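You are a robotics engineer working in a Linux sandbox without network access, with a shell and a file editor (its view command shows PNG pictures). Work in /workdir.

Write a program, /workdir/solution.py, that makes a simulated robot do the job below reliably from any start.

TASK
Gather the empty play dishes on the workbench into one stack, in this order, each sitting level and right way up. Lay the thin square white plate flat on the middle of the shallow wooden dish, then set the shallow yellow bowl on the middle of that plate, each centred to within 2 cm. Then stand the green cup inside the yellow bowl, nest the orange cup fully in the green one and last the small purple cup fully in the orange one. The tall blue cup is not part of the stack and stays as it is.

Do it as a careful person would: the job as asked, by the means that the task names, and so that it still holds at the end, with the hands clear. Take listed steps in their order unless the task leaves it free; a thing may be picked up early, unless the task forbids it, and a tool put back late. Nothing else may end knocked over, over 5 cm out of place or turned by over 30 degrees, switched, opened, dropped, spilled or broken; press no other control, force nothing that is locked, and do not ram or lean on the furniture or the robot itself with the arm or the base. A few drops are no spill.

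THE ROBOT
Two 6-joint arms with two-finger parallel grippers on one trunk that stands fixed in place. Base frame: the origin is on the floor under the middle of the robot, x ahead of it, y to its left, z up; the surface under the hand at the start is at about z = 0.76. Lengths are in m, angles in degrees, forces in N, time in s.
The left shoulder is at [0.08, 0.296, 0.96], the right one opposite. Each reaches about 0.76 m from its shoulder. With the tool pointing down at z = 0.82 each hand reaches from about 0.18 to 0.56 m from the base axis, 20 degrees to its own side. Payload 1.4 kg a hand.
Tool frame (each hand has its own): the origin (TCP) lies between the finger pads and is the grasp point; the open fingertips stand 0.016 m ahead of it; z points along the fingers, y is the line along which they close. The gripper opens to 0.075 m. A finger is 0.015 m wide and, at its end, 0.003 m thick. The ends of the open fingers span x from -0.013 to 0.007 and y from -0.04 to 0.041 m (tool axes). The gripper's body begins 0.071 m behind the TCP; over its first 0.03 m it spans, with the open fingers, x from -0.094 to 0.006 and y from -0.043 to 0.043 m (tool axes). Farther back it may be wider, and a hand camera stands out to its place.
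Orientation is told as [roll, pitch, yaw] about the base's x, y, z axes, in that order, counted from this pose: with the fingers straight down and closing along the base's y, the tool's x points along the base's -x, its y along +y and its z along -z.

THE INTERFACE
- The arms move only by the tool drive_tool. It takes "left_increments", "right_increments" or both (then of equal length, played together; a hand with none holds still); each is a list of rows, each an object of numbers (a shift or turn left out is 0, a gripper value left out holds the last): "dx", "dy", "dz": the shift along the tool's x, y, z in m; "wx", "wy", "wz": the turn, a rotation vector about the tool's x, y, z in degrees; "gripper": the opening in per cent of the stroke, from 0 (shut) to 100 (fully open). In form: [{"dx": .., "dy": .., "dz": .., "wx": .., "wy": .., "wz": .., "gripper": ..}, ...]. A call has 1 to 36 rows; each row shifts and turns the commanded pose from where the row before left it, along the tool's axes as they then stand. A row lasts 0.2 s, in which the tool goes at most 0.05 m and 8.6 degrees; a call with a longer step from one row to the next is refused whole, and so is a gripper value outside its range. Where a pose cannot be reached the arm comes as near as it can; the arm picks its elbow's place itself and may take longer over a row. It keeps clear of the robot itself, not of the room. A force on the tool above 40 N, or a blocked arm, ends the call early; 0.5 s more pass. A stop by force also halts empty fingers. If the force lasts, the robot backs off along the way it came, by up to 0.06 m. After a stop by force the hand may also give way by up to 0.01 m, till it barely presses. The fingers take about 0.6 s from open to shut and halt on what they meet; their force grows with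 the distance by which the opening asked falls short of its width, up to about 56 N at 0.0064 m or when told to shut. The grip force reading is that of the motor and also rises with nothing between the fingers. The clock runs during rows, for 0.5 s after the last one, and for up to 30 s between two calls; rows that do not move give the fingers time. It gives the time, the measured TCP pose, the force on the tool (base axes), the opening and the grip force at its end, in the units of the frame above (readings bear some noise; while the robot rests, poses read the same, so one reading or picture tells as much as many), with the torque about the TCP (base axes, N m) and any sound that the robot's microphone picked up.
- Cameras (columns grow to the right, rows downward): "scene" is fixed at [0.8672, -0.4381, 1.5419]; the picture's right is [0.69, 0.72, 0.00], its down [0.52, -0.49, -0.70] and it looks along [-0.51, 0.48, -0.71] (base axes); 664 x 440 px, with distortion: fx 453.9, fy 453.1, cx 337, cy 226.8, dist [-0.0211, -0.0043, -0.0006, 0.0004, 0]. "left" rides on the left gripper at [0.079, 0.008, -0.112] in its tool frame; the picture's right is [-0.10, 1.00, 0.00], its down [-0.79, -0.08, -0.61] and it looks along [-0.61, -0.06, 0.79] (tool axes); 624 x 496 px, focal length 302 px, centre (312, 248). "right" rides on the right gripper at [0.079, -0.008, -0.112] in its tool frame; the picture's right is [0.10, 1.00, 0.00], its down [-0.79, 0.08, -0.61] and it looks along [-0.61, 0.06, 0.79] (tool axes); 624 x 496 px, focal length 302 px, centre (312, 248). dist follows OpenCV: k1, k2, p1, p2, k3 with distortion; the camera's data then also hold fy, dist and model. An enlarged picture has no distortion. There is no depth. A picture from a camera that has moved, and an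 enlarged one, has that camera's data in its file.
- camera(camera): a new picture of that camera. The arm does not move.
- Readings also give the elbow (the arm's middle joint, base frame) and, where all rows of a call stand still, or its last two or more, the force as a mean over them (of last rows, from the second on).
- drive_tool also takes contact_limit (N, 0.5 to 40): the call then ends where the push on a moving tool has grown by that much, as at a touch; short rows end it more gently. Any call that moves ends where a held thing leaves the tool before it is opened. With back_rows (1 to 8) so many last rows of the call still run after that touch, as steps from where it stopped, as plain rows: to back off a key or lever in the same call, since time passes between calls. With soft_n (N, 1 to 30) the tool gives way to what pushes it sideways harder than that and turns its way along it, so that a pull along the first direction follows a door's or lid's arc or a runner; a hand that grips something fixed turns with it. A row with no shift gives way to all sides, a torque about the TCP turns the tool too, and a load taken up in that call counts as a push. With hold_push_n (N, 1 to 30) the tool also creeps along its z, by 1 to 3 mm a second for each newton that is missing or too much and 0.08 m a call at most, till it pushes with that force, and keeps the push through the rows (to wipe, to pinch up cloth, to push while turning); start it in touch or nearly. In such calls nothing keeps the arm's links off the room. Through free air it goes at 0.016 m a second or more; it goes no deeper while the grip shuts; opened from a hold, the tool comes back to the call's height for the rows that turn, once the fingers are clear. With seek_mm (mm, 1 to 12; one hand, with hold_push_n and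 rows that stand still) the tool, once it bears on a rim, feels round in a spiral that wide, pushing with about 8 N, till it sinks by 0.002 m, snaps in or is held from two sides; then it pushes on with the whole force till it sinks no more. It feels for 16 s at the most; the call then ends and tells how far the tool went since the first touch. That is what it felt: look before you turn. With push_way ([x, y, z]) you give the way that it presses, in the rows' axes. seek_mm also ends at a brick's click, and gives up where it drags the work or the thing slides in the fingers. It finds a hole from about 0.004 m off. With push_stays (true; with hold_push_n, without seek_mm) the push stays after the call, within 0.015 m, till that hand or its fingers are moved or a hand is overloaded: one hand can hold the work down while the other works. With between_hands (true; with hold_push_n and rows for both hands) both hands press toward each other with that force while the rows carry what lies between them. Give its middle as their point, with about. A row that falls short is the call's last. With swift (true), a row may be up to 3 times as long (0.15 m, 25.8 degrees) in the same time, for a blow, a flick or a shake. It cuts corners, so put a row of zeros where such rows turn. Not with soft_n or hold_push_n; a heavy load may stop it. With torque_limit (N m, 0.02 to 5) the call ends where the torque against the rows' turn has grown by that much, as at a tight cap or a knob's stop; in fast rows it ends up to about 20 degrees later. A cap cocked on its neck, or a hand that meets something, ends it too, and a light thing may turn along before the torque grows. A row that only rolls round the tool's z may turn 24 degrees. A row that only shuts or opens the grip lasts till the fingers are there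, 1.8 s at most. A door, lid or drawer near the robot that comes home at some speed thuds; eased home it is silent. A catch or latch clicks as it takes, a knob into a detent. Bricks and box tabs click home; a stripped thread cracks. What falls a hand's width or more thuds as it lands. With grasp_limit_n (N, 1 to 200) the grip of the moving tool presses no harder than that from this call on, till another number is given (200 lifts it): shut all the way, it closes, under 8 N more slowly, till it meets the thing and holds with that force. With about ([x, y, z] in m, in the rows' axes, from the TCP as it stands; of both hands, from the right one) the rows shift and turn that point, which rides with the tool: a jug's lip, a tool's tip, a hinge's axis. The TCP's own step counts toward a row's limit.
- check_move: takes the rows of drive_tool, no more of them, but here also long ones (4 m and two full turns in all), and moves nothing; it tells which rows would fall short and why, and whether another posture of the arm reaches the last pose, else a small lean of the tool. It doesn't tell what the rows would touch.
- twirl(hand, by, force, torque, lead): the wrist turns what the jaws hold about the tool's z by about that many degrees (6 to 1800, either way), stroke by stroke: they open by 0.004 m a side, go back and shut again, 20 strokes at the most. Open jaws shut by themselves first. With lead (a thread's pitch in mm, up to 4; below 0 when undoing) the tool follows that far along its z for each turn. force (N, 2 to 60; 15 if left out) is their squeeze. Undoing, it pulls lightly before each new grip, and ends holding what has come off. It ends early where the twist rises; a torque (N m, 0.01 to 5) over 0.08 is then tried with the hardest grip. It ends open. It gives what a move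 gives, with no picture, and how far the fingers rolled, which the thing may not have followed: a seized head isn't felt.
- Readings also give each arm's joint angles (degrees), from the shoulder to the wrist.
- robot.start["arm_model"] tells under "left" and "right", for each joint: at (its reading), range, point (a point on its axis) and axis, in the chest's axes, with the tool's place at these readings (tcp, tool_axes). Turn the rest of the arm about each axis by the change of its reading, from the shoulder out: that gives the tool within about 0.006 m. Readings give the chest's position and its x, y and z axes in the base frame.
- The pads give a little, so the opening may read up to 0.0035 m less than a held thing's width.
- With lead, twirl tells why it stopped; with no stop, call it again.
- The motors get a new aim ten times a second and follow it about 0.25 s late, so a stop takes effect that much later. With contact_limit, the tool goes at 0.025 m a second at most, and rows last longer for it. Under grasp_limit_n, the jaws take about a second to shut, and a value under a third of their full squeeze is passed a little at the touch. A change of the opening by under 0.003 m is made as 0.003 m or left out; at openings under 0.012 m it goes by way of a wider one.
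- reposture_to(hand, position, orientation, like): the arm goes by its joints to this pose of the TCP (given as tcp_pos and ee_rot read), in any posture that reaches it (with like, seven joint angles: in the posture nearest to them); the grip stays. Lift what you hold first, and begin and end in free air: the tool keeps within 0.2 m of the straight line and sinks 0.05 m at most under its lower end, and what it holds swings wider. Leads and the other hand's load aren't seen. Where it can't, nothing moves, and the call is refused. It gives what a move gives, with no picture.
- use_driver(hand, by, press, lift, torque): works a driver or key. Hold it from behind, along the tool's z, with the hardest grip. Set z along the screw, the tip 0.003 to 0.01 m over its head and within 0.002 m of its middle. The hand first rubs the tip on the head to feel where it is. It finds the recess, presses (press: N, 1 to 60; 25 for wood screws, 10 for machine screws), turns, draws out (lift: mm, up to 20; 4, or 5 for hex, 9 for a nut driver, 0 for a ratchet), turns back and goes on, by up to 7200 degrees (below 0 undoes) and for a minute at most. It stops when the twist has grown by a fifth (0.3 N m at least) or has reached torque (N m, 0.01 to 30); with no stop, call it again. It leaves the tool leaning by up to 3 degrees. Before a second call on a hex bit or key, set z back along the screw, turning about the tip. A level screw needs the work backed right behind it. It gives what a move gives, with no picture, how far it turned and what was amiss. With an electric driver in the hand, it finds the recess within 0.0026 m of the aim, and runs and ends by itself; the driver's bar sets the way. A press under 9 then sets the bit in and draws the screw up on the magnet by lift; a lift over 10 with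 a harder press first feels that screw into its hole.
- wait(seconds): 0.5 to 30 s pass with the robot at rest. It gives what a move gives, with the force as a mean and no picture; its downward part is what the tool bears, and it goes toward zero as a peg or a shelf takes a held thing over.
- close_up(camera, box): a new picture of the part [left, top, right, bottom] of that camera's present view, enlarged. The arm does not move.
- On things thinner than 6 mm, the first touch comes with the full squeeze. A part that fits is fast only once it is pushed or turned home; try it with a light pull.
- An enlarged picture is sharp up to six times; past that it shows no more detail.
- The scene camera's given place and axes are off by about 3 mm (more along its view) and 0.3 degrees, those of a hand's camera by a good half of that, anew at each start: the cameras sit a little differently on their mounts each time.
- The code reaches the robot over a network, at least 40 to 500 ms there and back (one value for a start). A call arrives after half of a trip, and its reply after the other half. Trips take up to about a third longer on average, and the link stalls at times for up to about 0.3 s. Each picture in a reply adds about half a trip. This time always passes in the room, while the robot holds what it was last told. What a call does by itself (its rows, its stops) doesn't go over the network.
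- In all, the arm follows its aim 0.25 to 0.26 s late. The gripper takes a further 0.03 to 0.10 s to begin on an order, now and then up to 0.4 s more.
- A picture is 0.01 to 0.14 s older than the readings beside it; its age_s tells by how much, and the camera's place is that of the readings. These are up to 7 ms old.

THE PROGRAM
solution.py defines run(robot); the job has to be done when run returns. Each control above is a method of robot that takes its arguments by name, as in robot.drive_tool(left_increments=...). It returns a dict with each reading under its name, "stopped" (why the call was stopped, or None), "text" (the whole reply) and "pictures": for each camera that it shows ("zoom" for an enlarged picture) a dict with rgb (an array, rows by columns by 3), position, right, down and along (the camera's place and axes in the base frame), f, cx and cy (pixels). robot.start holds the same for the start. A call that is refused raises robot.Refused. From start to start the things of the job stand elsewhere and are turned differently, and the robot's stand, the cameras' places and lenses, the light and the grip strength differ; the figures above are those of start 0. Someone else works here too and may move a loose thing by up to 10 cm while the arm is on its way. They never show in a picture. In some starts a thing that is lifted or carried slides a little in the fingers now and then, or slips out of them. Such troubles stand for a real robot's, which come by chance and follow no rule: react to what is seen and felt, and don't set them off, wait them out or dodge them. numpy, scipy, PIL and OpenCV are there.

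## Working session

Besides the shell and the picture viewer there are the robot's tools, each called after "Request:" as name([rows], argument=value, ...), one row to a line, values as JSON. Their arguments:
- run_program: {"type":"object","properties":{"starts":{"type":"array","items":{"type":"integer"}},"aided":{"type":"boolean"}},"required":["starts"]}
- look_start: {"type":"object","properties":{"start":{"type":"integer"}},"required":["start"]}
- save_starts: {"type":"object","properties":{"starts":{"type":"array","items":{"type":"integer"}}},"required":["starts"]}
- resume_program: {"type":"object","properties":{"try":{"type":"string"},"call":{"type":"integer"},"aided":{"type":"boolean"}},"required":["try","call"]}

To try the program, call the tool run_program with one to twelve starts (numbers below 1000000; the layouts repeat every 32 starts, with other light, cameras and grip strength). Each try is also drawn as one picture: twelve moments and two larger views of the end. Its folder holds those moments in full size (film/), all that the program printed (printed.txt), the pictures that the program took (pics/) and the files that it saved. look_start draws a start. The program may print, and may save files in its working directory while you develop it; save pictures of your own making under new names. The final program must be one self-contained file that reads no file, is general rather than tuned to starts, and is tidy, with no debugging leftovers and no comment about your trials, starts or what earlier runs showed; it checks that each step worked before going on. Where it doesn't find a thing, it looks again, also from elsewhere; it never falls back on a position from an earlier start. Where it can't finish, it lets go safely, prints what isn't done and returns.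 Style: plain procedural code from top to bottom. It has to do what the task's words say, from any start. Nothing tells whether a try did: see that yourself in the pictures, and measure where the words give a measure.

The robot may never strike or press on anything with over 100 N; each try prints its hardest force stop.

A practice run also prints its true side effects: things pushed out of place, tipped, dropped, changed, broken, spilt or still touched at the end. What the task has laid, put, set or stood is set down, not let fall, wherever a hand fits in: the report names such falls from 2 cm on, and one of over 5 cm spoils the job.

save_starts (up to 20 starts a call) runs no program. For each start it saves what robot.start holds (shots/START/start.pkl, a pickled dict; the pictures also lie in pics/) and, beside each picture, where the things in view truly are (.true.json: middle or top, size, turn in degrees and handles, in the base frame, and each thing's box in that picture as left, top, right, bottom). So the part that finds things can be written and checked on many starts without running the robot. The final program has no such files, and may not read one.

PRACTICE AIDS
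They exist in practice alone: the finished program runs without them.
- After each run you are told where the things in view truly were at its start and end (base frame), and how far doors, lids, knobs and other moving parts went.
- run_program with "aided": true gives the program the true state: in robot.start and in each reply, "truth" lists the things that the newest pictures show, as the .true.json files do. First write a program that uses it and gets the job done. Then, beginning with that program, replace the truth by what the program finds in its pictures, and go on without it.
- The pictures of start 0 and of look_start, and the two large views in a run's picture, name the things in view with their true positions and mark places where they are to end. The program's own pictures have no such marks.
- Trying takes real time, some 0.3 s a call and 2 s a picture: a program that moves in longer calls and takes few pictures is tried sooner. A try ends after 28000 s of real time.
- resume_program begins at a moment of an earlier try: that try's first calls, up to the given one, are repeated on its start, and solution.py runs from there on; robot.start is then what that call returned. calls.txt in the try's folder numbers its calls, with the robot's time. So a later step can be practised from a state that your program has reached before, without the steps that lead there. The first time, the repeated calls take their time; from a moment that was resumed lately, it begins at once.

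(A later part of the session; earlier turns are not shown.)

```bash
cd /workdir; cat dev/p3_arm.py dev/p4_look.py
```

```text
# ---------------------------------------------------------------- the arms

def joints_for(hand, p, R):
    """Joint angles for one or many tool poses; the arm comes out straight where it is too short."""
    x, z = R[..., 0], R[..., 2]
    wrist = p - HAND_OFFSET * x - HAND * z - SHOULDERS[hand]
    swing = np.arctan2(wrist[..., 1], wrist[..., 0])
    out = np.stack([np.cos(swing), np.sin(swing), 0 * swing], -1)
    pitch = np.arctan2(-(z * out).sum(-1), -z[..., 2]) + np.pi
    far = (wrist * out).sum(-1) - SHOULDER - WRIST * np.sin(pitch)
    high = wrist[..., 2] - WRIST * np.cos(pitch)
    cosine = (far ** 2 + high ** 2 - UPPER_ARM ** 2 - FOREARM ** 2) / (2 * UPPER_ARM * FOREARM)
    bend = np.arccos(np.clip(cosine, -1, np.cos(np.radians(LOWEST[2] - ELBOW_OFFSET))))
    lift = np.arctan2(far, high) - np.arctan2(FOREARM * np.sin(bend), UPPER_ARM + FOREARM * np.cos(bend))
    elbow = bend + np.radians(ELBOW_OFFSET)
    sway = np.arcsin(np.clip((z * np.cross(UP, out)).sum(-1), -1, 1))
    unrolled = np.cos(pitch)[..., None] * out - np.sin(pitch)[..., None] * UP
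    roll = np.arctan2((np.cross(unrolled, x) * z).sum(-1), (unrolled * x).sum(-1))
    return np.degrees(np.stack([swing, lift, elbow, pitch - lift - elbow, sway, roll], -1))


def arm_at(hand, joints):
    """The tool's pose at these joint angles, and the places of shoulder, elbow and the two wrist joints."""
    swing, lift, elbow, flex, sway, roll = np.moveaxis(np.radians(joints)[..., None], -2, 0)
    out = np.concatenate([np.cos(swing), np.sin(swing), 0 * swing], -1)

    def way(angle):
        return np.sin(angle) * out + np.cos(angle) * UP

    pitch = lift + elbow + flex
    links = np.cumsum([SHOULDERS[hand] + SHOULDER * out, UPPER_ARM * way(lift),
                       FOREARM * way(lift + elbow - np.radians(ELBOW_OFFSET)), WRIST * way(pitch)], 0)
    z = np.cos(sway) * way(pitch) + np.sin(sway) * np.cross(UP, out)
    x = np.cos(roll) * way(pitch + np.pi / 2) + np.sin(roll) * np.cross(z, way(pitch + np.pi / 2))
    return (links[3] + HAND_OFFSET * x + HAND * z, np.stack([x, np.cross(z, x), z], -1)), links


def arm_balls(hand, p, R, opening):
    """Centres and radii of balls that fill the fingers, the hand with its camera and the forearm."""
    finger = [(0.001, 0.0015, 0.011, 0.006), (-0.002, 0.0025, 0.0, 0.009), (-0.008, 0.004, -0.015, 0.014),
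              (-0.004, 0.008, -0.035, 0.012), (-0.028, 0.008, -0.035, 0.012), (-0.005, 0.011, -0.058, 0.014),
              (-0.035, 0.011, -0.058, 0.014), (-0.06, 0.011, -0.06, 0.014), (-0.082, 0.011, -0.068, 0.014)]
    balls = [(x, side * (opening / 2 + y), z, r) for side in (1, -1) for x, y, z, r in finger]
    balls += [(x, y, -0.09, 0.021) for x in (-0.075, -0.044, -0.013) for y in (-0.027, 0.027)]
    balls += [(-0.044, 0, -0.125, 0.036), (-0.044, 0, -0.166, 0.045),
              (0.01, 0, -0.125, 0.015), (0.045, 0, -0.125, 0.015), (0.085, 0, -0.12, 0.025)]
    balls = np.array(balls)
    _, elbow, wrist, _ = arm_at(hand, joints_for(hand, p, R))[1]
    forearm = [wrist + t * (elbow - wrist) for t in (0, 0.2, 0.4, 0.6, 0.8, 1)]
    centres = [p[..., None, :] + np.einsum("...ij,nj->...ni", R, balls[:, :3]), np.stack(forearm, -2)]
    return np.concatenate(centres, -2), np.r_[balls[:, 3], [0.045] * len(forearm)]


def arm_shape(hand, pose, opening):
    """Centres and radii of balls that cover a whole arm, the fingers' first."""
    centres, radii = arm_balls(hand, *pose, opening)
    shoulder, elbow, wrist, _ = arm_at(hand, joints_for(hand, *pose))[1]
    return np.vstack([centres, np.linspace(shoulder, elbow, 6), wrist]), np.r_[radii, [0.045] * 6, 0.065]


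def screened(job, hand, pose, points):
    """How many of these points an arm at this pose would hide from the scene camera."""
    centres, radii = arm_shape(hand, pose, 0.0)
    rays, offsets = unit(job.eye - points)[:, None], centres[None] - points[:, None]
    close = np.linalg.norm(np.cross(offsets, rays), axis=2) < radii + 0.005
    return (close & ((offsets * rays).sum(2) > 0)).any(1).sum()


def gaps(job, centres, radii, ignore=()):
    """The least distance of these balls from the bench, the robot's stand, the box and the pieces."""
    solids = [(kind in ROUND, pose, corners(kind).max(0)) for kind, pose in job.things.items() if kind not in ignore]
    solids += [(False, upright(0.03, 0, BENCH), np.array([0.11, 0.445, 0.085]))]
    solids += [(True, upright(x, y, BENCH), np.array([0.05, 0.05, 0.23])) for x, y, _ in SHOULDERS.values()]
    solids += [(False, *job.box)] if job.box else []
    nearest = centres[..., 2] - BENCH + 0.005
    for is_round, (p, R), size in solids:
        local = (centres - p) @ R
        if is_round:
            aside = np.maximum(np.linalg.norm(local[..., :2], axis=-1) - size[0], 0)
        else:
            aside = np.linalg.norm(np.maximum(abs(local[..., :2]) - size[:2], 0), axis=-1)
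        nearest = np.minimum(nearest, np.hypot(aside, np.maximum(abs(local[..., 2] - size[2] / 2) - size[2] / 2, 0)))
    return (nearest - radii).min(-1)


def leeway(job, hand, pose):
    """How far each joint is from its stops at a tool pose: 0 at a stop, 1 or more at ease."""
    joints = joints_for(hand, *as_read(job, hand, pose))
    return np.minimum(joints - LOWEST, HIGHEST - joints) / [20, 20, 60, 24, 20, 25]


def effort(job, hand, pose, opening, ignore=(), fixed=False):
    """How awkward tool poses are: 0 for easy ones, 1000 or more for those that won't do.
    Where the work fixes the poses, narrow margins cost much but still do.
    Ways of holding the hand that were already tried on the present piece count against them."""
    room = leeway(job, hand, pose)
    gap = gaps(job, *arm_balls(hand, *pose, opening), ignore)
    strain = (np.clip(1 - room, 0, 1) ** 2 * [3, 3, 11, 6, 4, 3]).sum(-1) + 4 * np.clip(1 - gap / 0.035, 0, 1) ** 2
    strain += sum(np.exp(5 * ((pose[1] * R).sum((-1, -2)) - 3)) for R in job.tried[job.kind])
    if fixed:
        strain += 30 * np.clip(1 - room.min(-1) / 0.6, 0, 1) ** 2 + 80 * np.clip(1 - gap / 0.014, 0, 1) ** 2
    least_room, least_gap = (0.05, 0.002) if fixed else (0.12, 0.006)
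    return strain + 1000 * ((room < least_room).any(-1) | (gap < least_gap))


def read_pose(job, hand):
    turned = Rotation.from_euler("xyz", job.now[hand + "_ee_rot"], degrees=True)
    return np.array(job.now[hand + "_tcp_pos"], float), turned.as_matrix() @ DOWN


def tool(job, hand):
    """The tool's pose: its reading, corrected by the error that the cameras last showed."""
    (p, R), (shift, lean) = read_pose(job, hand), job.error[hand]
    return p + shift, lean @ R


def as_read(job, hand, pose):
    """What the readings show when the tool truly is at this pose."""
    shift, lean = job.error[hand]
    return pose[0] - shift, lean.T @ pose[1]


def correct(job, hand, true_pose):
    p, R = read_pose(job, hand)
    job.error[hand] = true_pose[0] - p, true_pose[1] @ R.T


def send(job, hand, rows, **options):
    job.active = hand
    try:
        reply = job.robot.drive_tool(**{hand + "_increments": rows}, **options)
    except job.robot.Refused as refusal:
        raise Trouble(f"a move of the {hand} arm was refused: {refusal}") from refusal
    job.now.update(reply)
    if reply["stopped"]:
        raise Trouble(f"the {hand} arm was stopped: {reply['stopped']}")


def drive(job, hand, poses, step, opening=None):
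    """Move the tool through the poses in straight lines, by at most step in a row.  Friction leaves
    each joint behind its aim, so the aims lead the way by that much."""
    p, R = read_pose(job, hand)
    resting = joints_for(hand, p, R)
    aims = [resting + job.lead[hand]]
    for pose in poses:
        goal, facing = as_read(job, hand, pose)
        twist = rotvec_of(R.T @ facing)
        count = int(max(np.linalg.norm(goal - p) / step, np.linalg.norm(twist) / min(5 * step, 0.1))) + 1
        for t in np.arange(1, count + 1) / count:
            joints = joints_for(hand, p + t * (goal - p), R @ turn(t * twist))
            moving = abs(joints - resting) > 0.1
            job.lead[hand] = np.where(moving, FRICTION * np.sign(joints - resting), job.lead[hand])
            resting = np.where(moving, joints, resting)
            aims.append(joints + job.lead[hand])
        p, R = goal, facing
    way = list(zip(*arm_at(hand, np.array(aims))[0]))
    rows = []
    for before, after in zip(way, way[1:]):
        move, turned = compose(inverse(before), after)
        values = np.r_[move, np.degrees(rotvec_of(turned))].tolist()
        rows.append(dict(zip(("dx", "dy", "dz", "wx", "wy", "wz"), values)))
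    if opening is not None:
        rows[0]["gripper"] = 100 * opening / STROKE
    for first in range(0, len(rows), 35):
        last = min(first + 35, len(rows))
        send(job, hand, rows[first:last] + [{"dx": 0.0}])
        if np.linalg.norm(read_pose(job, hand)[0] - way[last][0]) > 0.04:
            raise Trouble(f"the {hand} arm cannot follow its way")


def reach(job, hand, pose, step=0.008, within=0.0015):
    """Go straight to a pose and make up for what the soft joints leave short."""
    if leeway(job, hand, pose).min() < 0.04:
        raise Trouble(f"the {hand} arm would come to its limits")
    for _ in range(5):
        p, R = tool(job, hand)
        if np.linalg.norm(p - pose[0]) < within and degrees_between(R, pose[1]) < 1.5:
            return
        drive(job, hand, [pose], step)
    if np.linalg.norm(tool(job, hand)[0] - pose[0]) > max(0.006, within):
        raise Trouble(f"the {hand} arm falls short of its aim")


def touch_down(job, hand):
    """Sink until the soft arm, held up by what it carries, lags by more than friction accounts for."""
    height = tool(job, hand)[0][2]
    for _ in range(8):
        drive(job, hand, [shifted(tool(job, hand), -0.005 * UP)], 0.003)
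        height -= 0.005
        pose = tool(job, hand)
        lag = pose[0][2] - height
        if lag > 0.0075:
            job.lead[hand] = job.lead[hand] + joints_for(hand, *shifted(pose, -lag * UP)) - joints_for(hand, *pose)
            return
    raise Trouble(f"the {hand} hand feels nothing under its load")


def grip(job, hand, *openings, force=200):
    rows = [{"gripper": 100 * opening / STROKE} for opening in openings]
    send(job, hand, rows + [{"dx": 0.0}], grasp_limit_n=force)


def travel(job, hand, goal, opening=None):
    """Go to a pose along an even change of the joints, high enough to clear everything.
    A vessel in the hand stays level on the way."""
    shift, lean = job.error[hand]
    ends = read_pose(job, hand), as_read(job, hand, goal)
    first, last = (np.clip(joints_for(hand, *pose), LOWEST + 2, HIGHEST - 2) for pose in ends)
    count = int(max(abs(last - first).max() / 4, np.linalg.norm(ends[1][0] - ends[0][0]) / 0.015)) + 2
    p, R = arm_at(hand, np.linspace(first, last, count))[0]
    held = job.held if job.held is not None and job.held.hand == hand else None
    if held and held.kind != "plate":
        R = np.array([levelling(S @ held.pose[1][:, 2], lean.T @ UP) @ S for S in R])
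    width = max(job.now[hand + "_opening"], opening or 0)
    clearance = 0.025 if held else 0.045
    ways = []
    for height in np.arange(p[:, 2].min(), 1.05, 0.01).tolist() or [0]:
        joints = joints_for(hand, np.c_[p[:, :2], np.maximum(p[:, 2], height)], R)
        places, facings = arm_at(hand, np.clip(joints, LOWEST + 2, HIGHEST - 2))[0]
        way = places + shift, lean @ facings
        gap = gaps(job, *arm_balls(hand, *way, width))
        if held:
            load = way[0][:, None] + np.einsum("kij,nj->kni", way[1], placed(held.pose, corners(held.kind)))
            gap = np.minimum(gap, gaps(job, load, 0.0))
        ways.append((min(gap.min(), clearance), -height, way))
        if gap.min() >= clearance:
            break
    way = max(ways, key=lambda way: way[:2])[2]
    drive(job, hand, list(zip(*way)) + [goal], 0.018 if held else 0.025, opening)


def park(job, hand):
    """Take an empty hand up and round to its own side, until the scene camera sees the bench past it."""
    side = np.sign(SHOULDERS[hand][1])
    poses = [arm_at(hand, np.array([side * swing, 0, 85, 70, 0, 0]))[0] for swing in (45, 60, 75, 90, 105)]
    pose = min(poses, key=lambda pose: screened(job, hand, pose, WORKPLACE))
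    if np.linalg.norm(tool(job, hand)[0] - pose[0]) > 0.04:
        travel(job, hand, pose)


def stand_by(job):
    """Swing the loaded hand to a place over the bench from which it does not hide the stack."""
    held, hand = job.held, job.held.hand
    joints = joints_for(hand, *shifted(held.taken, 0.06 * UP))
    stack = job.things["dish"][0] + np.vstack([radius * ring(12) for radius in (0.03, 0.07, 0.12)])
    places = []
    for swing in range(-70, 71, 10):
        pose = arm_at(hand, joints + [swing, 0, 0, 0, 0, 0])[0]
        load = compose(pose, held.pose)
        cost = screened(job, hand, pose, stack) + effort(job, hand, pose, 0.0) + abs(swing) / 30
        cost += 100 * (gaps(job, placed(load, corners(held.kind)), 0.0) < 0.025)
        places.append((cost + 100 * (swing != 0) * (load[0][0] < 0.35 or abs(load[0][1]) > 0.45), pose))
    travel(job, hand, min(places, key=lambda place: place[0])[1])


def make_room(job, hand):
    for other in SHOULDERS:
        if other != hand:
            park(job, other)


# ---------------------------------------------------------------- looking

def cover(view, points, margin):
    """Mark what lies behind the hull of these points as not to be trusted."""
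    if ((points - view["pos"]) @ view["axes"][2]).min() > 0.01:
        hull = cv2.convexHull(np.clip(project(view, points), -5000, 5000).astype(np.int32))
        cv2.fillConvexPoly(view["free"], hull, 0)
        cv2.polylines(view["free"], [hull], True, 0, 2 * margin)


def cover_hand(job, view, hand, margin):
    pose = tool(job, hand)
    half = job.now[hand + "_opening"] / 2
    for side in (1, -1):
        cuts = [[(x, side * (half + y), z) for x in (low, high) for y in (0, thick)] for z, low, high, thick in FINGER]
        for near, far in zip(cuts, cuts[1:]):
            cover(view, placed(pose, np.array(near + far)), margin)
    body = [(x, y, z) for x in (-0.094, 0.007) for y in (-0.05, 0.05) for z in (-0.071, -0.1)]
    cover(view, placed(pose, np.array(body)), margin)


def hand_view(job, hand):
    """A new picture of a hand's camera."""
    job.now.update(job.robot.camera(camera=hand))
    picture = job.now["pictures"][hand]
    job.gain[hand] = colour_gain(picture, job.gain[hand])
    view = make_view(picture, job.gain[hand])
    shift, lean = job.error[hand]
    p = read_pose(job, hand)[0]
    view["pos"] = p + shift + lean @ (view["pos"] - p)
    view["axes"] = view["axes"] @ lean.T
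    cover_hand(job, view, hand, 6)
    return view


def scene_view(job, around=None):
    """A new picture of the scene camera, enlarged around a place if one is given."""
    if around is None:
        job.now.update(job.robot.camera(camera="scene"))
        job.scene = view = make_view(job.now["pictures"]["scene"], job.gain["scene"])
    else:
        size = np.array(job.scene["free"].shape[::-1])
        half = size / size[1] * 0.11 * job.scene["f"] / np.linalg.norm(around - job.eye)
        middle = np.clip(project(job.scene, around), half, size - half)
        job.now.update(job.robot.close_up(camera="scene", box=np.r_[middle - half, middle + half].astype(int).tolist()))
        view = make_view(job.now["pictures"]["zoom"], job.gain["scene"])
    for hand in SHOULDERS:
        cover_hand(job, view, hand, int(0.004 * view["f"]))
        centres, radii = arm_shape(hand, tool(job, hand), 0.0)
        for centre, radius in zip(centres[18:], radii[18:]):
            cover(view, centre + radius * ring(12) @ view["axes"], int(0.004 * view["f"]))
    return view


def occluders(job, kind):
    others = {other: pose for other, pose in job.things.items() if other != kind}
    if job.held is not None and job.held.kind != kind:
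        others[job.held.kind] = compose(tool(job, job.held.hand), job.held.pose)
    return list(others.items())


def near(p, distance):
    return p[0] - distance, p[0] + distance, p[1] - distance, p[1] + distance


def convincing(kind, agree, seen, least_seen=0.3):
    """Whether a fit shows the piece.  Wood on wood, two sides of the dish may hardly show."""
    return seen > least_seen and agree > (0.44 if kind == "dish" else 0.55)


def fit_level(job, view, kind):
    """The best fit of a piece that stands level about where it was."""
    known = job.things[kind]
    starts = [known] + [start for start, _ in search(view, kind, known[0][2], near(known[0], 0.025))]
    fits = [fit(view, kind, start, (0.005, 0.0005, 0.3, 5), occluders(job, kind)) for start in starts]
    pose, agree, seen = max(fits, key=agreement)
    return upright(*pose[0][:2], known[0][2], yaw_of(pose[1])), agree, seen


def check_hold(job, view):
    """Measure where the held vessel sits in the fingers, in which it may have slid or swung.
    A swing cannot be told from a rim that is seen edge-on while the foot is out of sight."""
    held = job.held
    hand_pose, others = tool(job, held.hand), occluders(job, held.kind)
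    expected, pads = compose(hand_pose, held.pose), placed(hand_pose, 0.01 * UP)
    rim, foot = np.split(placed(expected, corners(held.kind)), 2)
    blind = unit(view["pos"] - rim.mean(0))[2] < 0.25 and hidden(view, foot, others).mean() > 0.7
    spread = 0.004, 0.004, 0.7 if blind and held.measured else 5, 10
    best = expected, 0.0, 0.0
    for swing in np.radians([0] if blind else [0, 8, -8, 16, -16, 26, -26]):
        if best[1] < 0.85:
            swung = compose((pads, turn(swing * hand_pose[1][:, 1])), shifted(expected, -pads))
            best = max(best, fit(view, held.kind, swung, spread, others), key=agreement)
    if held.measured:
        firm = fit(view, held.kind, expected, (0.0004, 0.0004, 0.3, 0.5), others)
        best = firm if firm[1] > best[1] - 0.08 else best
    pose, agree, seen = best
    if not convincing(held.kind, agree, seen, 0.2):
        raise Trouble(f"the {held.kind} is not in the fingers")
    held.pose, held.measured = compose(inverse(hand_pose), pose), True


def sight(job, hand, kind, wide):
    """Look at a standing piece with the hand's camera.  How it seems shifted and tilted tells
    how far the hand is from its reading."""
    view = hand_view(job, hand)
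    if job.held is not None and job.held.kind in ROUND:
        check_hold(job, view)
    known, others = job.things[kind], occluders(job, kind)
    spread = (0.012, 0.012, 3, 5) if wide else (0.001, 0.003, 0.5, 0.5) if kind == "plate" else (0.004, 0.003, 1.5, 5)
    group = [(kind, known)] + [(other, pose) for other, pose in job.things.items()
                               if other not in (kind, "dish") and np.linalg.norm((pose[0] - known[0])[:2]) < 0.03]
    fits = []
    for start in [known] + (search_across(view, group, others, 0.04, 3) if wide else []):
        move = compose(start, inverse(known))
        moved = [(other, compose(move, pose) if other in job.things else pose) for other, pose in others]
        fits.append(fit(view, kind, known, spread, moved, start))
    pose, agree, seen = max(fits, key=agreement)
    sure = convincing(kind, agree, seen, 0.18 if agree > 0.75 else 0.3) if wide else agree > 0.45 and seen > 0.15
    if not sure or np.linalg.norm(pose[0] - known[0]) > 0.04:
        raise Trouble(f"the {kind} is not where it was")
    if kind in ROUND:
        job.things[kind] = known = known[0], levelling(pose[1][:, 2], known[1][:, 2]) @ pose[1]
    correct(job, hand, compose(known, compose(inverse(pose), tool(job, hand))))


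def plausible(view, kind, pose):
    """Whether a plate up in the air has something dark and bluish under it, and a dish is not just
    the edge of the box."""
    if pose[0][2] == PERCH:
        wall = pose[0] + 0.022 * unit((view["pos"] - pose[0]) * [1, 1, 0]) - np.linspace(0.02, 0.09, 15)[:, None] * UP
        wall = wall[~hidden(view, wall, [("plate", pose)])]
        if len(wall) < 3:
            return True
        face, cup = median_colour(view, placed(pose, 0.02 * ring(8))), median_colour(view, wall)
        return cup[0] < 0.7 * face[0] and cup[2] > 0.85 * cup[1]
    floor = project(view, placed(pose, 0.035 * ring(16))[None])
    return kind != "dish" or sample(colour_mask(view, "box"), floor).mean() < 0.5


def pick_out(job, view, kind):
    """Search a whole picture for a piece that stands level where such a piece may stand.
    A hand's camera is trusted only for what it sees steeply."""
    places = [(PERCH if kind == "plate" else BENCH, AREA)]
    if kind != "dish" and "dish" in job.things:
        places += [(SEATS[kind], near(job.things["dish"][0], 0.04))]
    from_afar = view is job.scene
    # Other white things on the bench have corners, too.
    best = 0.7 if kind == "plate" and from_afar else 0.0, None
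    for z, area in places:
        for start, score in search(view, kind, z, area, 30 if kind == "plate" else 6):
            by_obstacle = gaps(job, np.r_[start[0][:2], BENCH + 0.08][None], 0.0, job.things) < 0.02
            grazing = not from_afar and unit(view["pos"] - start[0])[2] < 0.6
            if score < 0.2 or by_obstacle or grazing or not plausible(view, kind, start):
                continue
            close = scene_view(job, start[0] + 0.02 * UP) if from_afar else view
            pose, agree, seen = fit(close, kind, start, (0.01, 0.001, 0.3, 15), occluders(job, kind))
            if convincing(kind, agree, seen, 0.4) and agree > best[0]:
                best = agree, upright(*pose[0][:2], z, yaw_of(pose[1]))
            if best[0] > 0.8:
                return best[1]
    return best[1]


def find(job, kind):
    """Search for a piece with the scene camera and then with the hands' cameras from several places."""
    job.things.pop(kind, None)
    pose = pick_out(job, job.scene, kind)
    for hand in SHOULDERS:
        for swing in (-40, -10, 25):
            if pose is None and job.held is None:
                make_room(job, hand)
                joints = np.array([swing * np.sign(SHOULDERS[hand][1]), 5, 82, 84, 0, 0])
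                travel(job, hand, arm_at(hand, joints)[0], STROKE)
                pose = pick_out(job, hand_view(job, hand), kind)
    if pose is None:
        raise Trouble(f"the {kind} is not found")
    job.things[kind] = pose
```

```bash
cd /workdir; sed -n 1,290p dev/p5_steps.py
```

```text
# ---------------------------------------------------------------- the plate

def holding(job, hand):
    return job.now[hand + "_opening"] > 0.0007


def take_hold(job, hand, kind, pose):
    """Note that a hand now holds a piece, with this pose in the tool's frame."""
    if not holding(job, hand):
        raise Trouble(f"the fingers missed the {kind}")
    job.held = SimpleNamespace(kind=kind, hand=hand, pose=pose, measured=False, looks=[],
                               taken=tool(job, hand), error=job.error[hand], source=job.things.pop(kind))


def scoop(side, slant, pitch):
    """Two tool poses in the plate's frame: with the lower of the open fingers under a corner, and
    clamped on that corner.  The camera's side of the hand is towards the plate's +x."""
    sideways = np.array([0.0, -side, 0.0])
    ahead = np.cos(slant) * np.array([1.0, 0, 0]) + np.sin(slant) * sideways
    flat = np.stack([np.cross(side * UP, ahead), side * UP, ahead], 1)
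    corner = -unit(np.array([1.0, 0, 0]) + sideways)
    pitched = turn(pitch * np.cross(UP, ahead)) @ flat
    under = 0.044 * corner - 0.012 * UP + pitched @ [-0.001, side * STROKE / 2, -TIP]
    clamped = 0.0425 * corner + PLATE_THICK / 2 * UP + flat @ [-0.001, 0, -TIP]
    return (under, pitched), (clamped, flat)


def before_corner(plate, under, back, up=0.0):
    """The scooping pose, drawn back and raised."""
    pose = compose(plate, under)
    return shifted(pose, up * UP - back * unit(pose[1][:, 2] * [1, 1, 0]))


def lay_poses(seat, quarter, slope, hold):
    """Tool poses for laying the plate on a seat: its far edge stands; the loosened fingers follow it
    a little; its near edge sinks on the open lower finger (two poses); that finger is drawn out; the
    hand is clear."""
    # Resting on one finger, the plate slides and slews as it sinks; it starts short and askew by that much.
    side = np.sign(inverse(hold)[0][1])
    flat = seat[1] @ turn((quarter * np.pi / 2 + 0.26 * side * slope) * UP)
    R = flat @ turn([0, slope, 0])
    ahead = flat[:, 0]
    edge = seat[0] + flat @ [PLATE_HALF - 0.008 - 0.021 * slope, -0.0045 * side * slope, 0]
    stood = compose((edge - PLATE_HALF * R[:, 0], R), inverse(hold))
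    deeper = shifted(stood, 0.006 * ahead - 0.003 * UP)
    opened = shifted(deeper, -LAY_OPENING / 2 * R[:, 2])
    start = placed(opened, np.array([0.001, 0, TIP]))[2] - edge[2]
    sunk = []
    for drop in np.array([0.5, 1]) * (start - 0.016):
        height = 2 * PLATE_HALF * np.sin(slope) + opened[0][2] - stood[0][2] - drop
        run = np.sqrt(4 * PLATE_HALF ** 2 - height ** 2) - 2 * PLATE_HALF * np.cos(slope)
        sunk.append(shifted(deeper, (LAY_OPENING / 2 * np.sin(slope) + 0.003 - run) * ahead - drop * UP))
    drawn = shifted(sunk[1], -0.03 * ahead + 0.002 * UP)
    return stood, deeper, *sunk, drawn, shifted(drawn, -0.005 * ahead + 0.05 * UP)


def plan_lay(job, hand, hold, seat):
    """The easiest way to lay the plate that the scene camera can watch: cost, quarter turn and slope."""
    plans = []
    for quarter in range(4):
        for slope in np.radians([40, 47, 54, 61]):
            poses = lay_poses(seat, quarter, slope, hold)
            way = tuple(map(np.array, zip(*poses)))
            cost = 2 * effort(job, hand, way, LAY_OPENING, ("dish", "plate"), fixed=True).mean()
            plate = compose(poses[0], hold)
            blocked = screened(job, hand, poses[0], placed(plate, corners("plate")[:4] * [0.9, 0.9, 1]))
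            facing = unit(job.eye - plate[0]) @ plate[1][:, 2]
            cost += 0.6 * blocked ** 2 + 6 * np.clip(1 - facing / 0.5, 0, 1.2) ** 2
            plans.append((cost + 4 * (slope - np.radians(47)) ** 2, quarter, slope))
    return min(plans)


def plan_scoop(job):
    """The easiest way to take the plate: cost, hand, quarter turn of the plate's frame, and the scoop."""
    plans = []
    p, R = job.things["plate"]
    for hand in SHOULDERS:
        for side in (1, -1):
            for slant in np.radians([30, 45, 60]):
                later = plan_lay(job, hand, inverse(scoop(side, slant, 0)[1]), seat_of(job, "plate"))[0]
                for pitch in np.radians([6, 10, 14, 17]):
                    under, clamped = scoop(side, slant, pitch)
                    for quarter in range(4):
                        plate = p, R @ turn(quarter * np.pi / 2 * UP)
                        poses = before_corner(plate, under, 0.05, 0.09), before_corner(plate, under, 0.0)
                        cost = sum(effort(job, hand, pose, STROKE, ("plate", "blue")) for pose in poses)
                        cost += later + 16 * pitch ** 2 + 10 * (pitch > 0.25) + 8 * (slant - np.pi / 4) ** 2
                        plans.append((cost, hand, quarter, (under, clamped)))
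    return min(plans, key=lambda plan: plan[0])


def take_plate(job):
    cost, hand, quarter, (under, clamped) = plan_scoop(job)
    if cost >= 300:
        raise Trouble("no hand can both take and lay the plate")
    job.things["plate"] = compose(job.things["plate"], upright(0, 0, 0, quarter * np.pi / 2))
    make_room(job, hand)
    travel(job, hand, before_corner(job.things["plate"], under, 0.05, 0.09), STROKE)
    sight(job, hand, "plate", wide=True)
    plate = job.things["plate"]
    job.refuge = hand, before_corner(plate, under, 0.05)
    for back in (0.05, 0.03):
        reach(job, hand, before_corner(plate, under, back), within=0.004)
        sight(job, hand, "plate", wide=False)
    reach(job, hand, before_corner(plate, under, 0.014), 0.005, within=0.004)
    reach(job, hand, before_corner(plate, under, 0.0), 0.005, within=0.0025)
    sight(job, hand, "plate", wide=False)
    grip(job, hand, 0.068, 0.06, 0.052, 0.044, 0.036, 0.028, 0.02, 0.012, 0.0, 0.0)
    take_hold(job, hand, "plate", inverse(clamped))
    job.refuge = None
    drive(job, hand, [shifted(tool(job, hand), 0.035 * UP)], 0.008)


def return_plate(job):
    """Lay the held plate back on the blue cup, a little short, so that the lower finger opens past the rim."""
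    held, hand = job.held, job.held.hand
    job.error[hand] = held.error
    back = -unit(held.taken[1][:, 2] * [1, 1, 0])
    pose = shifted(held.taken, 0.012 * back)
    rim = placed(held.source, ROUND["blue"][0] * ring(16))
    pose = shifted(pose, placed(inverse(compose(pose, held.pose)), rim)[:, 2].max() * UP)
    travel(job, hand, shifted(pose, 0.04 * UP))
    reach(job, hand, pose, 0.005, within=0.003)
    job.things["plate"], job.held = shifted(held.source, 0.012 * back), None
    job.refuge = hand, shifted(pose, 0.05 * back)
    grip(job, hand, 0.0, force=12)
    grip(job, hand, *np.linspace(0.008, STROKE, 9))
    drive(job, hand, [job.refuge[1]], 0.006)
    job.refuge = None


def watch_plate(job, rise):
    """Measure the held plate and the dish in one enlarged scene picture; rise is the doubt about the plate's
    height.  Returns whether it could: the plate may turn its edge or its shaded side to the camera."""
    hand, hold = job.held.hand, job.held.pose
    expected = compose(tool(job, hand), hold)
    if unit(job.eye - expected[0]) @ expected[1][:, 2] < 0.15:
        return False
    view = scene_view(job, (expected[0] + job.things["dish"][0]) / 2)
    others = occluders(job, "plate")
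    starts = search_across(view, [("plate", expected)], others, 0.035, 1)
    pose, agree, seen = best_fit(view, "plate", expected, (0.008, rise, 3, 6), others, starts)
    if not convincing("plate", agree, seen):
        return False
    correct(job, hand, compose(pose, inverse(hold)))
    pose, agree, seen = fit_level(job, view, "dish")
    if seen > 0.4 and (agree < 0.35 or np.linalg.norm(pose[0] - job.things["dish"][0]) > 0.006):
        raise Trouble("the dish is not where it was")
    return True


def let_plate_down(job, poses):
    hand = job.held.hand
    _, deeper, midway, lowered, drawn, away = poses
    for force in (12, 2):
        grip(job, hand, 0.0, force=force)
    job.held = None
    grip(job, hand, 0.008, 0.014, force=2)
    job.refuge = hand, away
    drive(job, hand, [deeper], 0.004)
    grip(job, hand, 0.022, 0.03, 0.04, LAY_OPENING)
    drive(job, hand, [midway, shifted(lowered, 0.003 * UP)], 0.004)
    reach(job, hand, lowered, 0.004, within=0.003)
    drive(job, hand, [drawn], 0.004)
    drive(job, hand, [away], 0.015)
    job.refuge = None


def lay_plate(job):
    hand, seat = job.held.hand, seat_of(job, "plate")
    cost, quarter, slope = plan_lay(job, hand, job.held.pose, seat)
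    if cost >= 300:
        return_plate(job)
        raise Trouble("the dish is out of reach with that grasp")
    poses = lay_poses(seat, quarter, slope, job.held.pose)
    stood = poses[0]
    travel(job, hand, shifted(stood, 0.04 * UP))
    job.refuge = hand, tool(job, hand)
    for rise, height, step in ((0.003, 0.016, 0.008), (0.002, 0.007, 0.005)):
        if not watch_plate(job, rise):
            sight(job, hand, "dish", wide=True)
        reach(job, hand, shifted(stood, height * UP), step, within=0.002)
    touch_down(job, hand)
    lowest = placed(compose(tool(job, hand), job.held.pose), corners("plate"))[:, 2].min()
    correct(job, hand, shifted(tool(job, hand), (SEATS["plate"] - 0.002 - lowest) * UP))
    drive(job, hand, [shifted(stood, 0.008 * UP)], 0.005)
    watch_plate(job, 0.001)
    reach(job, hand, shifted(stood, 0.005 * UP), 0.005, within=0.002)
    drive(job, hand, [shifted(stood, -0.002 * UP)], 0.003)
    job.things["plate"] = seat
    let_plate_down(job, poses)


def plan_nudge(job, point, out):
    """The easiest way to hold the shut fingertips at a point outside the dish, so that they do not
    hide the plate from the hand's camera: cost, hand and the tool's pose."""
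    plans = []
    for hand in SHOULDERS:
        for pitch in np.radians([0, 15, 30, 40]):
            R = turn([0, -pitch, 0]) @ DOWN
            poses = all_round(upright(*point), (-R @ [0.007 if pitch else 0.001, 0, TIP], R))
            costs = take_effort(job, hand, poses, ("dish", "plate")) + 8 * np.clip(poses[1][:, :, 0] @ out, 0, 1)
            i = costs.argmin()
            plans.append((costs[i] + 4 * pitch ** 2, hand, (poses[0][i], poses[1][i])))
    return min(plans, key=lambda plan: plan[0])


def nudge_plate(job):
    """Push the plate's outermost corner off the dish's rim.  The fingertips rise as they go, so that
    they pass between the rim's top and the plate's even where their height is a little off."""
    dish, plate = job.things["dish"], job.things["plate"]
    corner, out = max(((corner, out) for corner in placed(plate, PLATE_HALF * SQUARE) for out in ring(4) @ dish[1].T),
                      key=lambda pair: (pair[0] - dish[0]) @ pair[1])
    along = np.cross(UP, out)
    lead_in = max((corner - dish[0]) @ out - DISH_RIM, 0) + 0.012
    point = dish[0] + (DISH_RIM + 0.005) * out + 0.9 * ((corner - dish[0]) @ along) * along + (DISH_HEIGHT - 0.002) * UP
    cost, hand, pose = plan_nudge(job, point + lead_in * out, out)
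    if cost >= 400:
        raise Trouble("no hand can reach the plate")
    make_room(job, hand)
    travel(job, hand, looking_pose(pose), 0.0)
    job.refuge = hand, shifted(pose, 0.05 * UP)
    sight(job, hand, "plate", wide=True)
    reach(job, hand, shifted(pose, 0.018 * UP), within=0.003)
    sight(job, hand, "plate", wide=False)
    reach(job, hand, pose, 0.004, within=0.002)
    for push in (0, 0.008, 0.016, 0.024):
        drive(job, hand, [shifted(pose, 0.35 * push * UP - (lead_in + push) * out)], 0.003)
    drive(job, hand, [shifted(tool(job, hand), 0.04 * UP)], 0.008)
    job.refuge = None


# ---------------------------------------------------------------- the bowl and the cups

def pinch(kind, side, pitch):
    """The tool's pose in a vessel's frame with one finger on each face of its wall."""
    rim, _, height = ROUND[kind]
    flare = np.radians(20 if kind == "bowl" else 4)
    depth = 0.012 if kind in NESTED else 0.018
    wall = np.array([np.sin(flare), 0, np.cos(flare)])
    y = side * np.array([np.cos(flare), 0, -np.sin(flare)])
    along = np.cross(wall, y)
    z = -wall * np.cos(pitch) - along * np.sin(pitch)
    ahead = TIP * np.cos(pitch) + max(0.007 * np.sin(pitch), -0.005 * np.sin(pitch))
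    p = np.array([rim - 0.002, 0, height]) + 0.003 * along - (depth - ahead) * wall
    return p, np.stack([np.cross(y, z), y, z], 1)


def all_round(pose, grasp):
    """The tool's poses for a grasp taken at every angle round a vessel."""
    turns = pose[1] @ turn(np.radians(np.arange(0, 360, 8))[:, None] * UP)
    return pose[0] + turns @ grasp[0], turns @ grasp[1]


def looking_pose(pose):
    return shifted(pose, -0.075 * pose[1][..., 2])


def take_effort(job, hand, poses, ignore):
    stages = (poses, shifted(poses, 0.05 * UP), looking_pose(poses))
    return sum(effort(job, hand, stage, PINCH_OPENING, ignore) for stage in stages) / 2


def put_effort(job, hand, kind, poses):
    stages = (shifted(poses, 0.005 * UP), shifted(poses, entry_height(kind) * UP))
    ignore = ORDER[:ORDER.index(kind) + 1]
    return sum(effort(job, hand, stage, PINCH_OPENING, ignore) for stage in stages) * 0.75


def top_of(kind):
    return SEATS[kind] + corners(kind)[:, 2].max()


def entry_height(kind):
    """How far over its seat a vessel is clear of the stack under it."""
    top = max(top_of(lower) for lower in ORDER[:ORDER.index(kind)])
    return top - SEATS[kind] + (0.022 if kind == "bowl" else 0.014)


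def support_of(kind):
    return ORDER[ORDER.index(kind) - 1]


def seat_of(job, kind):
    """A piece's pose when it sits in the middle of the one under it."""
    support = support_of(kind)
    return compose(job.things[support], upright(0, 0, SEATS[kind] - SEATS[support]))
```

```bash
cd /workdir; sed -n 291,540p dev/p5_steps.py
```

```text
def plan_pinch(job, kind, source, target):
    """The easiest way to move a vessel from one pose to another: cost, hand and the tool's pose."""
    plans = []
    ignore = ORDER if on_dish(job, source) else [kind]
    for hand in SHOULDERS:
        for side in (1, -1):
            for pitch in np.radians([-12, 0, 10, 20, 28, 36, 44, 52]):
                grasp = pinch(kind, side, pitch)
                poses = all_round(source, grasp)
                taking = take_effort(job, hand, poses, ignore)
                putting = put_effort(job, hand, kind, all_round(target, grasp))
                i = taking.argmin()
                cost = taking[i] + min(putting.min(), 2 * RELAY) + 4 * pitch ** 2
                plans.append((cost, hand, (poses[0][i], poses[1][i])))
    return min(plans, key=lambda plan: plan[0])


def pinch_vessel(job, kind, force=200):
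    cost, hand, pose = plan_pinch(job, kind, job.things[kind], seat_of(job, kind))
    if cost >= 400:
        raise Trouble(f"no hand can take the {kind}")
    make_room(job, hand)
    travel(job, hand, looking_pose(pose), PINCH_OPENING)
    job.refuge = hand, shifted(pose, 0.04 * UP)
    sight(job, hand, kind, wide=True)
    reach(job, hand, shifted(pose, 0.028 * UP), 0.015, within=0.003)
    sight(job, hand, kind, wide=False)
    reach(job, hand, pose, within=0.002)
    sight(job, hand, kind, wide=False)
    reach(job, hand, pose)
    grip(job, hand, 0.02, 0.012, 0.0, 0.0, force=force)
    take_hold(job, hand, kind, compose(inverse(tool(job, hand)), job.things[kind]))


def take_vessel(job, kind):
    """Pinch a vessel and lift it.  A nested cup that pulls the one under it along is left where it is."""
    pinch_vessel(job, kind)
    held, hand = job.held, job.held.hand
    drive(job, hand, [shifted(held.taken, 0.025 * UP)], 0.008)
    if kind in NESTED and on_dish(job, held.source):
        try:
            sight(job, hand, support_of(kind), wide=False)
        except Trouble:
            drive(job, hand, [held.taken], 0.005)
            let_go(job, held.source)
            raise
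    job.refuge = None
    check_hold(job, hand_view(job, hand))


def over(job, seat, facing, height):
    """The tool's pose, turned about like facing, that has the held vessel this high over a seat.
    It is held level, so that it comes down on the high side of a seat that leans."""
    p, R = job.held.pose
    facing = levelling(facing @ R[:, 2]) @ facing
    lean = seat[1][:, 2] * [1, 1, 0] * min(height + 0.015, 0.055)
    return seat[0] + lean + height * UP - facing @ p, facing


def look_past_load(job, hover, height):
    """A tool pose near one that hovers this high over the stack, with a free view of the stack's top."""
    held, support = job.held, support_of(job.held.kind)
    back = hover[1][:, 2] / hover[1][2, 2] * [1, 1, 0]
    across = unit(hover[1][:, 1] * [1, 1, 0])
    rim = placed(job.things[support], np.split(corners(support), 2)[0])
    looks = []
    for aside in (0.085, -0.085, 0.06, -0.06):
        for up in (0.0, 0.03, 0.06):
            pose = shifted(hover, (height + up / 2) * back + aside * across + up * UP)
            load = compose(pose, held.pose)
            others = [(kind, at) for kind, at in job.things.items() if kind != support] + [(held.kind, load)]
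            cost = effort(job, held.hand, pose, 0.0) + 8 * np.linalg.norm(pose[0] - tool(job, held.hand)[0])
            cost += 6 * hidden({"pos": placed(pose, CAMERA)}, rim, others).mean() ** 2 - 60 * abs(aside) + 25 * up
            gap = gaps(job, placed(load, corners(held.kind)), 0.0, ["dish"] + stacked(job))
            cost += 20 * np.clip(1 - gap / 0.03, 0, 1)
            looks.append((cost + 2 * sum(np.linalg.norm(pose[0] - p) < 0.02 for p in held.looks), pose))
    pose = min(looks, key=lambda look: look[0])[1]
    held.looks.append(pose[0])
    return pose


def plan_put(job, seat):
    """The tool's rotation that holds the vessel in the hand on a seat with the least effort."""
    poses = all_round(seat, inverse(job.held.pose))
    costs = put_effort(job, job.held.hand, job.held.kind, poses)
    if costs.min() >= 400:
        raise Trouble("the stack is out of reach")
    return poses[1][costs.argmin()]


def strained(job):
    """Whether stacking the held vessel is a strain, and another grasp would do better."""
    kind, hand = job.held.kind, job.held.hand
    seat = seat_of(job, kind)
    cost = put_effort(job, hand, kind, all_round(seat, inverse(job.held.pose))).min()
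    return cost > RELAY * (1 + len(job.tried[kind]) // 2) and cost > plan_pinch(job, kind, MIDDLE, seat)[0] + 1


def set_down(job):
    """Feel for the height at which the held vessel stands.  The soft wrist slips aside as it bears,
    so the hand rises again and comes down lightly to that height."""
    hand = job.held.hand
    p, R = tool(job, hand)
    touch_down(job, hand)
    standing = np.r_[p[:2], tool(job, hand)[0][2]], R
    drive(job, hand, [shifted(standing, 0.009 * UP)], 0.004)
    reach(job, hand, shifted(standing, 0.006 * UP), 0.003, within=0.002)
    drive(job, hand, [standing], 0.003)


def ease_into_bowl(job, seat, facing):
    """Bring the held green cup level and to just short of the bowl's wall; pressed into it, it would wedge askew."""
    for height in (0.004, 0.001):
        sight(job, job.held.hand, "bowl", wide=False)
        reach(job, job.held.hand, over(job, seat, facing, height), 0.003, within=0.0012)


def enter_cup(job, seat, facing):
    """Take the held cup's foot past the rim under it in short steps, each aimed anew."""
    kind, hand = job.held.kind, job.held.hand
    for depth in (0.0, 0.004, 0.009):
        goal = over(job, seat, facing, top_of(support_of(kind)) - SEATS[kind] - depth)
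        drive(job, hand, [goal], 0.003)
    if tool(job, hand)[0][2] - goal[0][2] > 0.006:
        raise Trouble(f"the {kind} is caught on the rim")
    sight(job, hand, support_of(kind), wide=False)


def sink_into_cup(job, seat, facing):
    """Lower the held cup until the finger tips are just over the rim under them, and let go.  The outer
    finger has no room between the two walls, and lifting again might pull the other cup along."""
    kind, hand = job.held.kind, job.held.hand
    tips = placed(over(job, seat, facing, 0), np.array([[0.007, 0, TIP], [-0.005, 0, TIP]]))
    lowest = top_of(support_of(kind)) - SEATS[kind] + 0.003 - ((tips - seat[0]) @ seat[1][:, 2]).min()
    goal = over(job, seat, facing, lowest)
    try:
        for height in (0.015, 0.005):
            drive(job, hand, [over(job, seat, facing, lowest + height)], 0.004)
        for _ in range(4):
            if not -0.0015 < tool(job, hand)[0][2] - goal[0][2] < 0.0025:
                drive(job, hand, [goal], 0.003)
    finally:
        let_go(job, seat)


def stack_vessel(job):
    """Put the held vessel on the stack, or set it aside for a better grasp."""
    kind, hand = job.held.kind, job.held.hand
    support, seat, entry = support_of(kind), seat_of(job, kind), entry_height(kind)
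    if strained(job):
        return set_aside(job)
    facing = plan_put(job, seat)
    travel(job, hand, look_past_load(job, over(job, seat, facing, entry + 0.005), min(entry + 0.02, 0.06)))
    sight(job, hand, "green" if kind in NESTED else support, wide=True)
    if strained(job):
        return set_aside(job)
    if leeway(job, hand, over(job, seat, facing, entry)).min() < 0.15:
        facing = plan_put(job, seat)
    travel(job, hand, over(job, seat, facing, entry))
    job.refuge = hand, tool(job, hand)
    sight(job, hand, support, wide=False)
    reach(job, hand, over(job, seat, facing, entry - 0.006))
    sight(job, hand, support, wide=False)
    reach(job, hand, over(job, seat, facing, 0.009 if kind == "green" else entry - 0.012), within=0.002)
    if kind in NESTED:
        enter_cup(job, seat, facing)
        return sink_into_cup(job, seat, facing)
    if kind == "green":
        ease_into_bowl(job, seat, facing)
    else:
        set_down(job)
    return let_go(job, seat)


def swivelled(job, pose, rim):
    """The green cup's pose when its foot rests in the bowl and the middle of its rim is at this place."""
    axis = unit(rim - placed(seat_of(job, "green"), SWIVEL * UP))
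    return rim - ROUND["green"][2] * axis, levelling(pose[1][:, 2], axis) @ pose[1]


def straighten_cups(job):
    """Pinch the walls of the cups in the bowl together and set them level, without taking them out.
    The bowl slides along with them, to the middle of the plate."""
    middle = seat_of(job, "bowl")[0], job.things["bowl"][1]
    seat = shifted(middle, (SEATS["green"] - SEATS["bowl"]) * UP)
    pinch_vessel(job, "green", force=25)
    held, hand = job.held, job.held.hand
    try:
        sight(job, hand, "bowl", wide=False)
        cup = compose(tool(job, hand), held.pose)
        held.pose = compose(inverse(tool(job, hand)), swivelled(job, cup, placed(cup, ROUND["green"][2] * UP)))
        # The pinch moves the bowl, so a shift that shows sideways is no error of the hand.
        correct(job, hand, shifted(tool(job, hand), (held.taken[0] - tool(job, hand)[0]) * [1, 1, 0]))
        reach(job, hand, over(job, seat, held.taken[1], 0.004), 0.003, within=0.002)
        job.things["bowl"] = middle
        ease_into_bowl(job, seat, held.taken[1])
    finally:
        let_go(job, seat_of(job, "green"))


def let_go(job, place):
    """Ease the squeeze, or the wall would spring from the fingers.  Then open them at once, so that
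    the vessel has no time to swing in them, and lift the hand."""
    hand = job.held.hand
    job.things[job.held.kind] = place
    job.held = None
    grip(job, hand, 0.0, force=12)
    grip(job, hand, PINCH_OPENING)
    drive(job, hand, [shifted(tool(job, hand), 0.04 * UP)], 0.01)
    job.refuge = None


def bare_spots(job):
    """Places on the bench that show nothing but wood, those that both hands reach best first."""
    view = scene_view(job)
    wood = colour_mask(view, "dish")
    spots = [upright(x, y, BENCH) for x in np.arange(0.3, 0.5, 0.03) for y in np.arange(-0.4, 0.41, 0.04)]
    disc = np.vstack([radius * ring(16) for radius in (0.02, 0.045, 0.07)])
    taken = np.array([pose[0] for pose in job.things.values()] + [np.zeros(3)])
    spots = [spot for spot in spots if np.linalg.norm((taken - spot[0])[:, :2], axis=1).min() > 0.13
             and sample(wood, project(view, (spot[0] + disc)[None])).mean() > 0.9]
    return sorted(spots, key=lambda spot: np.linalg.norm(spot[0] - MIDDLE[0]))


def set_aside(job):
    """Set what a hand holds down: the plate where it was, a vessel on a bare part of the bench."""
    kind, hand = job.held.kind, job.held.hand
    if kind == "plate":
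        return return_plate(job)
    spots, plans = bare_spots(job), []
    if job.held.source[0][2] == BENCH:
        spots.append(upright(*job.held.source[0]))
    for spot in spots:
        around = all_round(spot, inverse(job.held.pose))
        costs = effort(job, hand, around, PINCH_OPENING)
        plans.append((costs.min(), spot, (around[0][costs.argmin()], around[1][costs.argmin()])))
        if costs.min() < 3:
            break
    cost, spot, pose = min(plans, key=lambda plan: plan[0], default=(1000, None, None))
    if cost >= 400:
        raise Trouble(f"there is no room to set the {kind} down")
    travel(job, hand, shifted(pose, 0.03 * UP))
    reach(job, hand, shifted(pose, 0.014 * UP), within=0.004)
    set_down(job)
    return let_go(job, spot)


def on_dish(job, pose):
    return np.linalg.norm(pose[0][:2] - job.things["dish"][0][:2]) < 0.05
```

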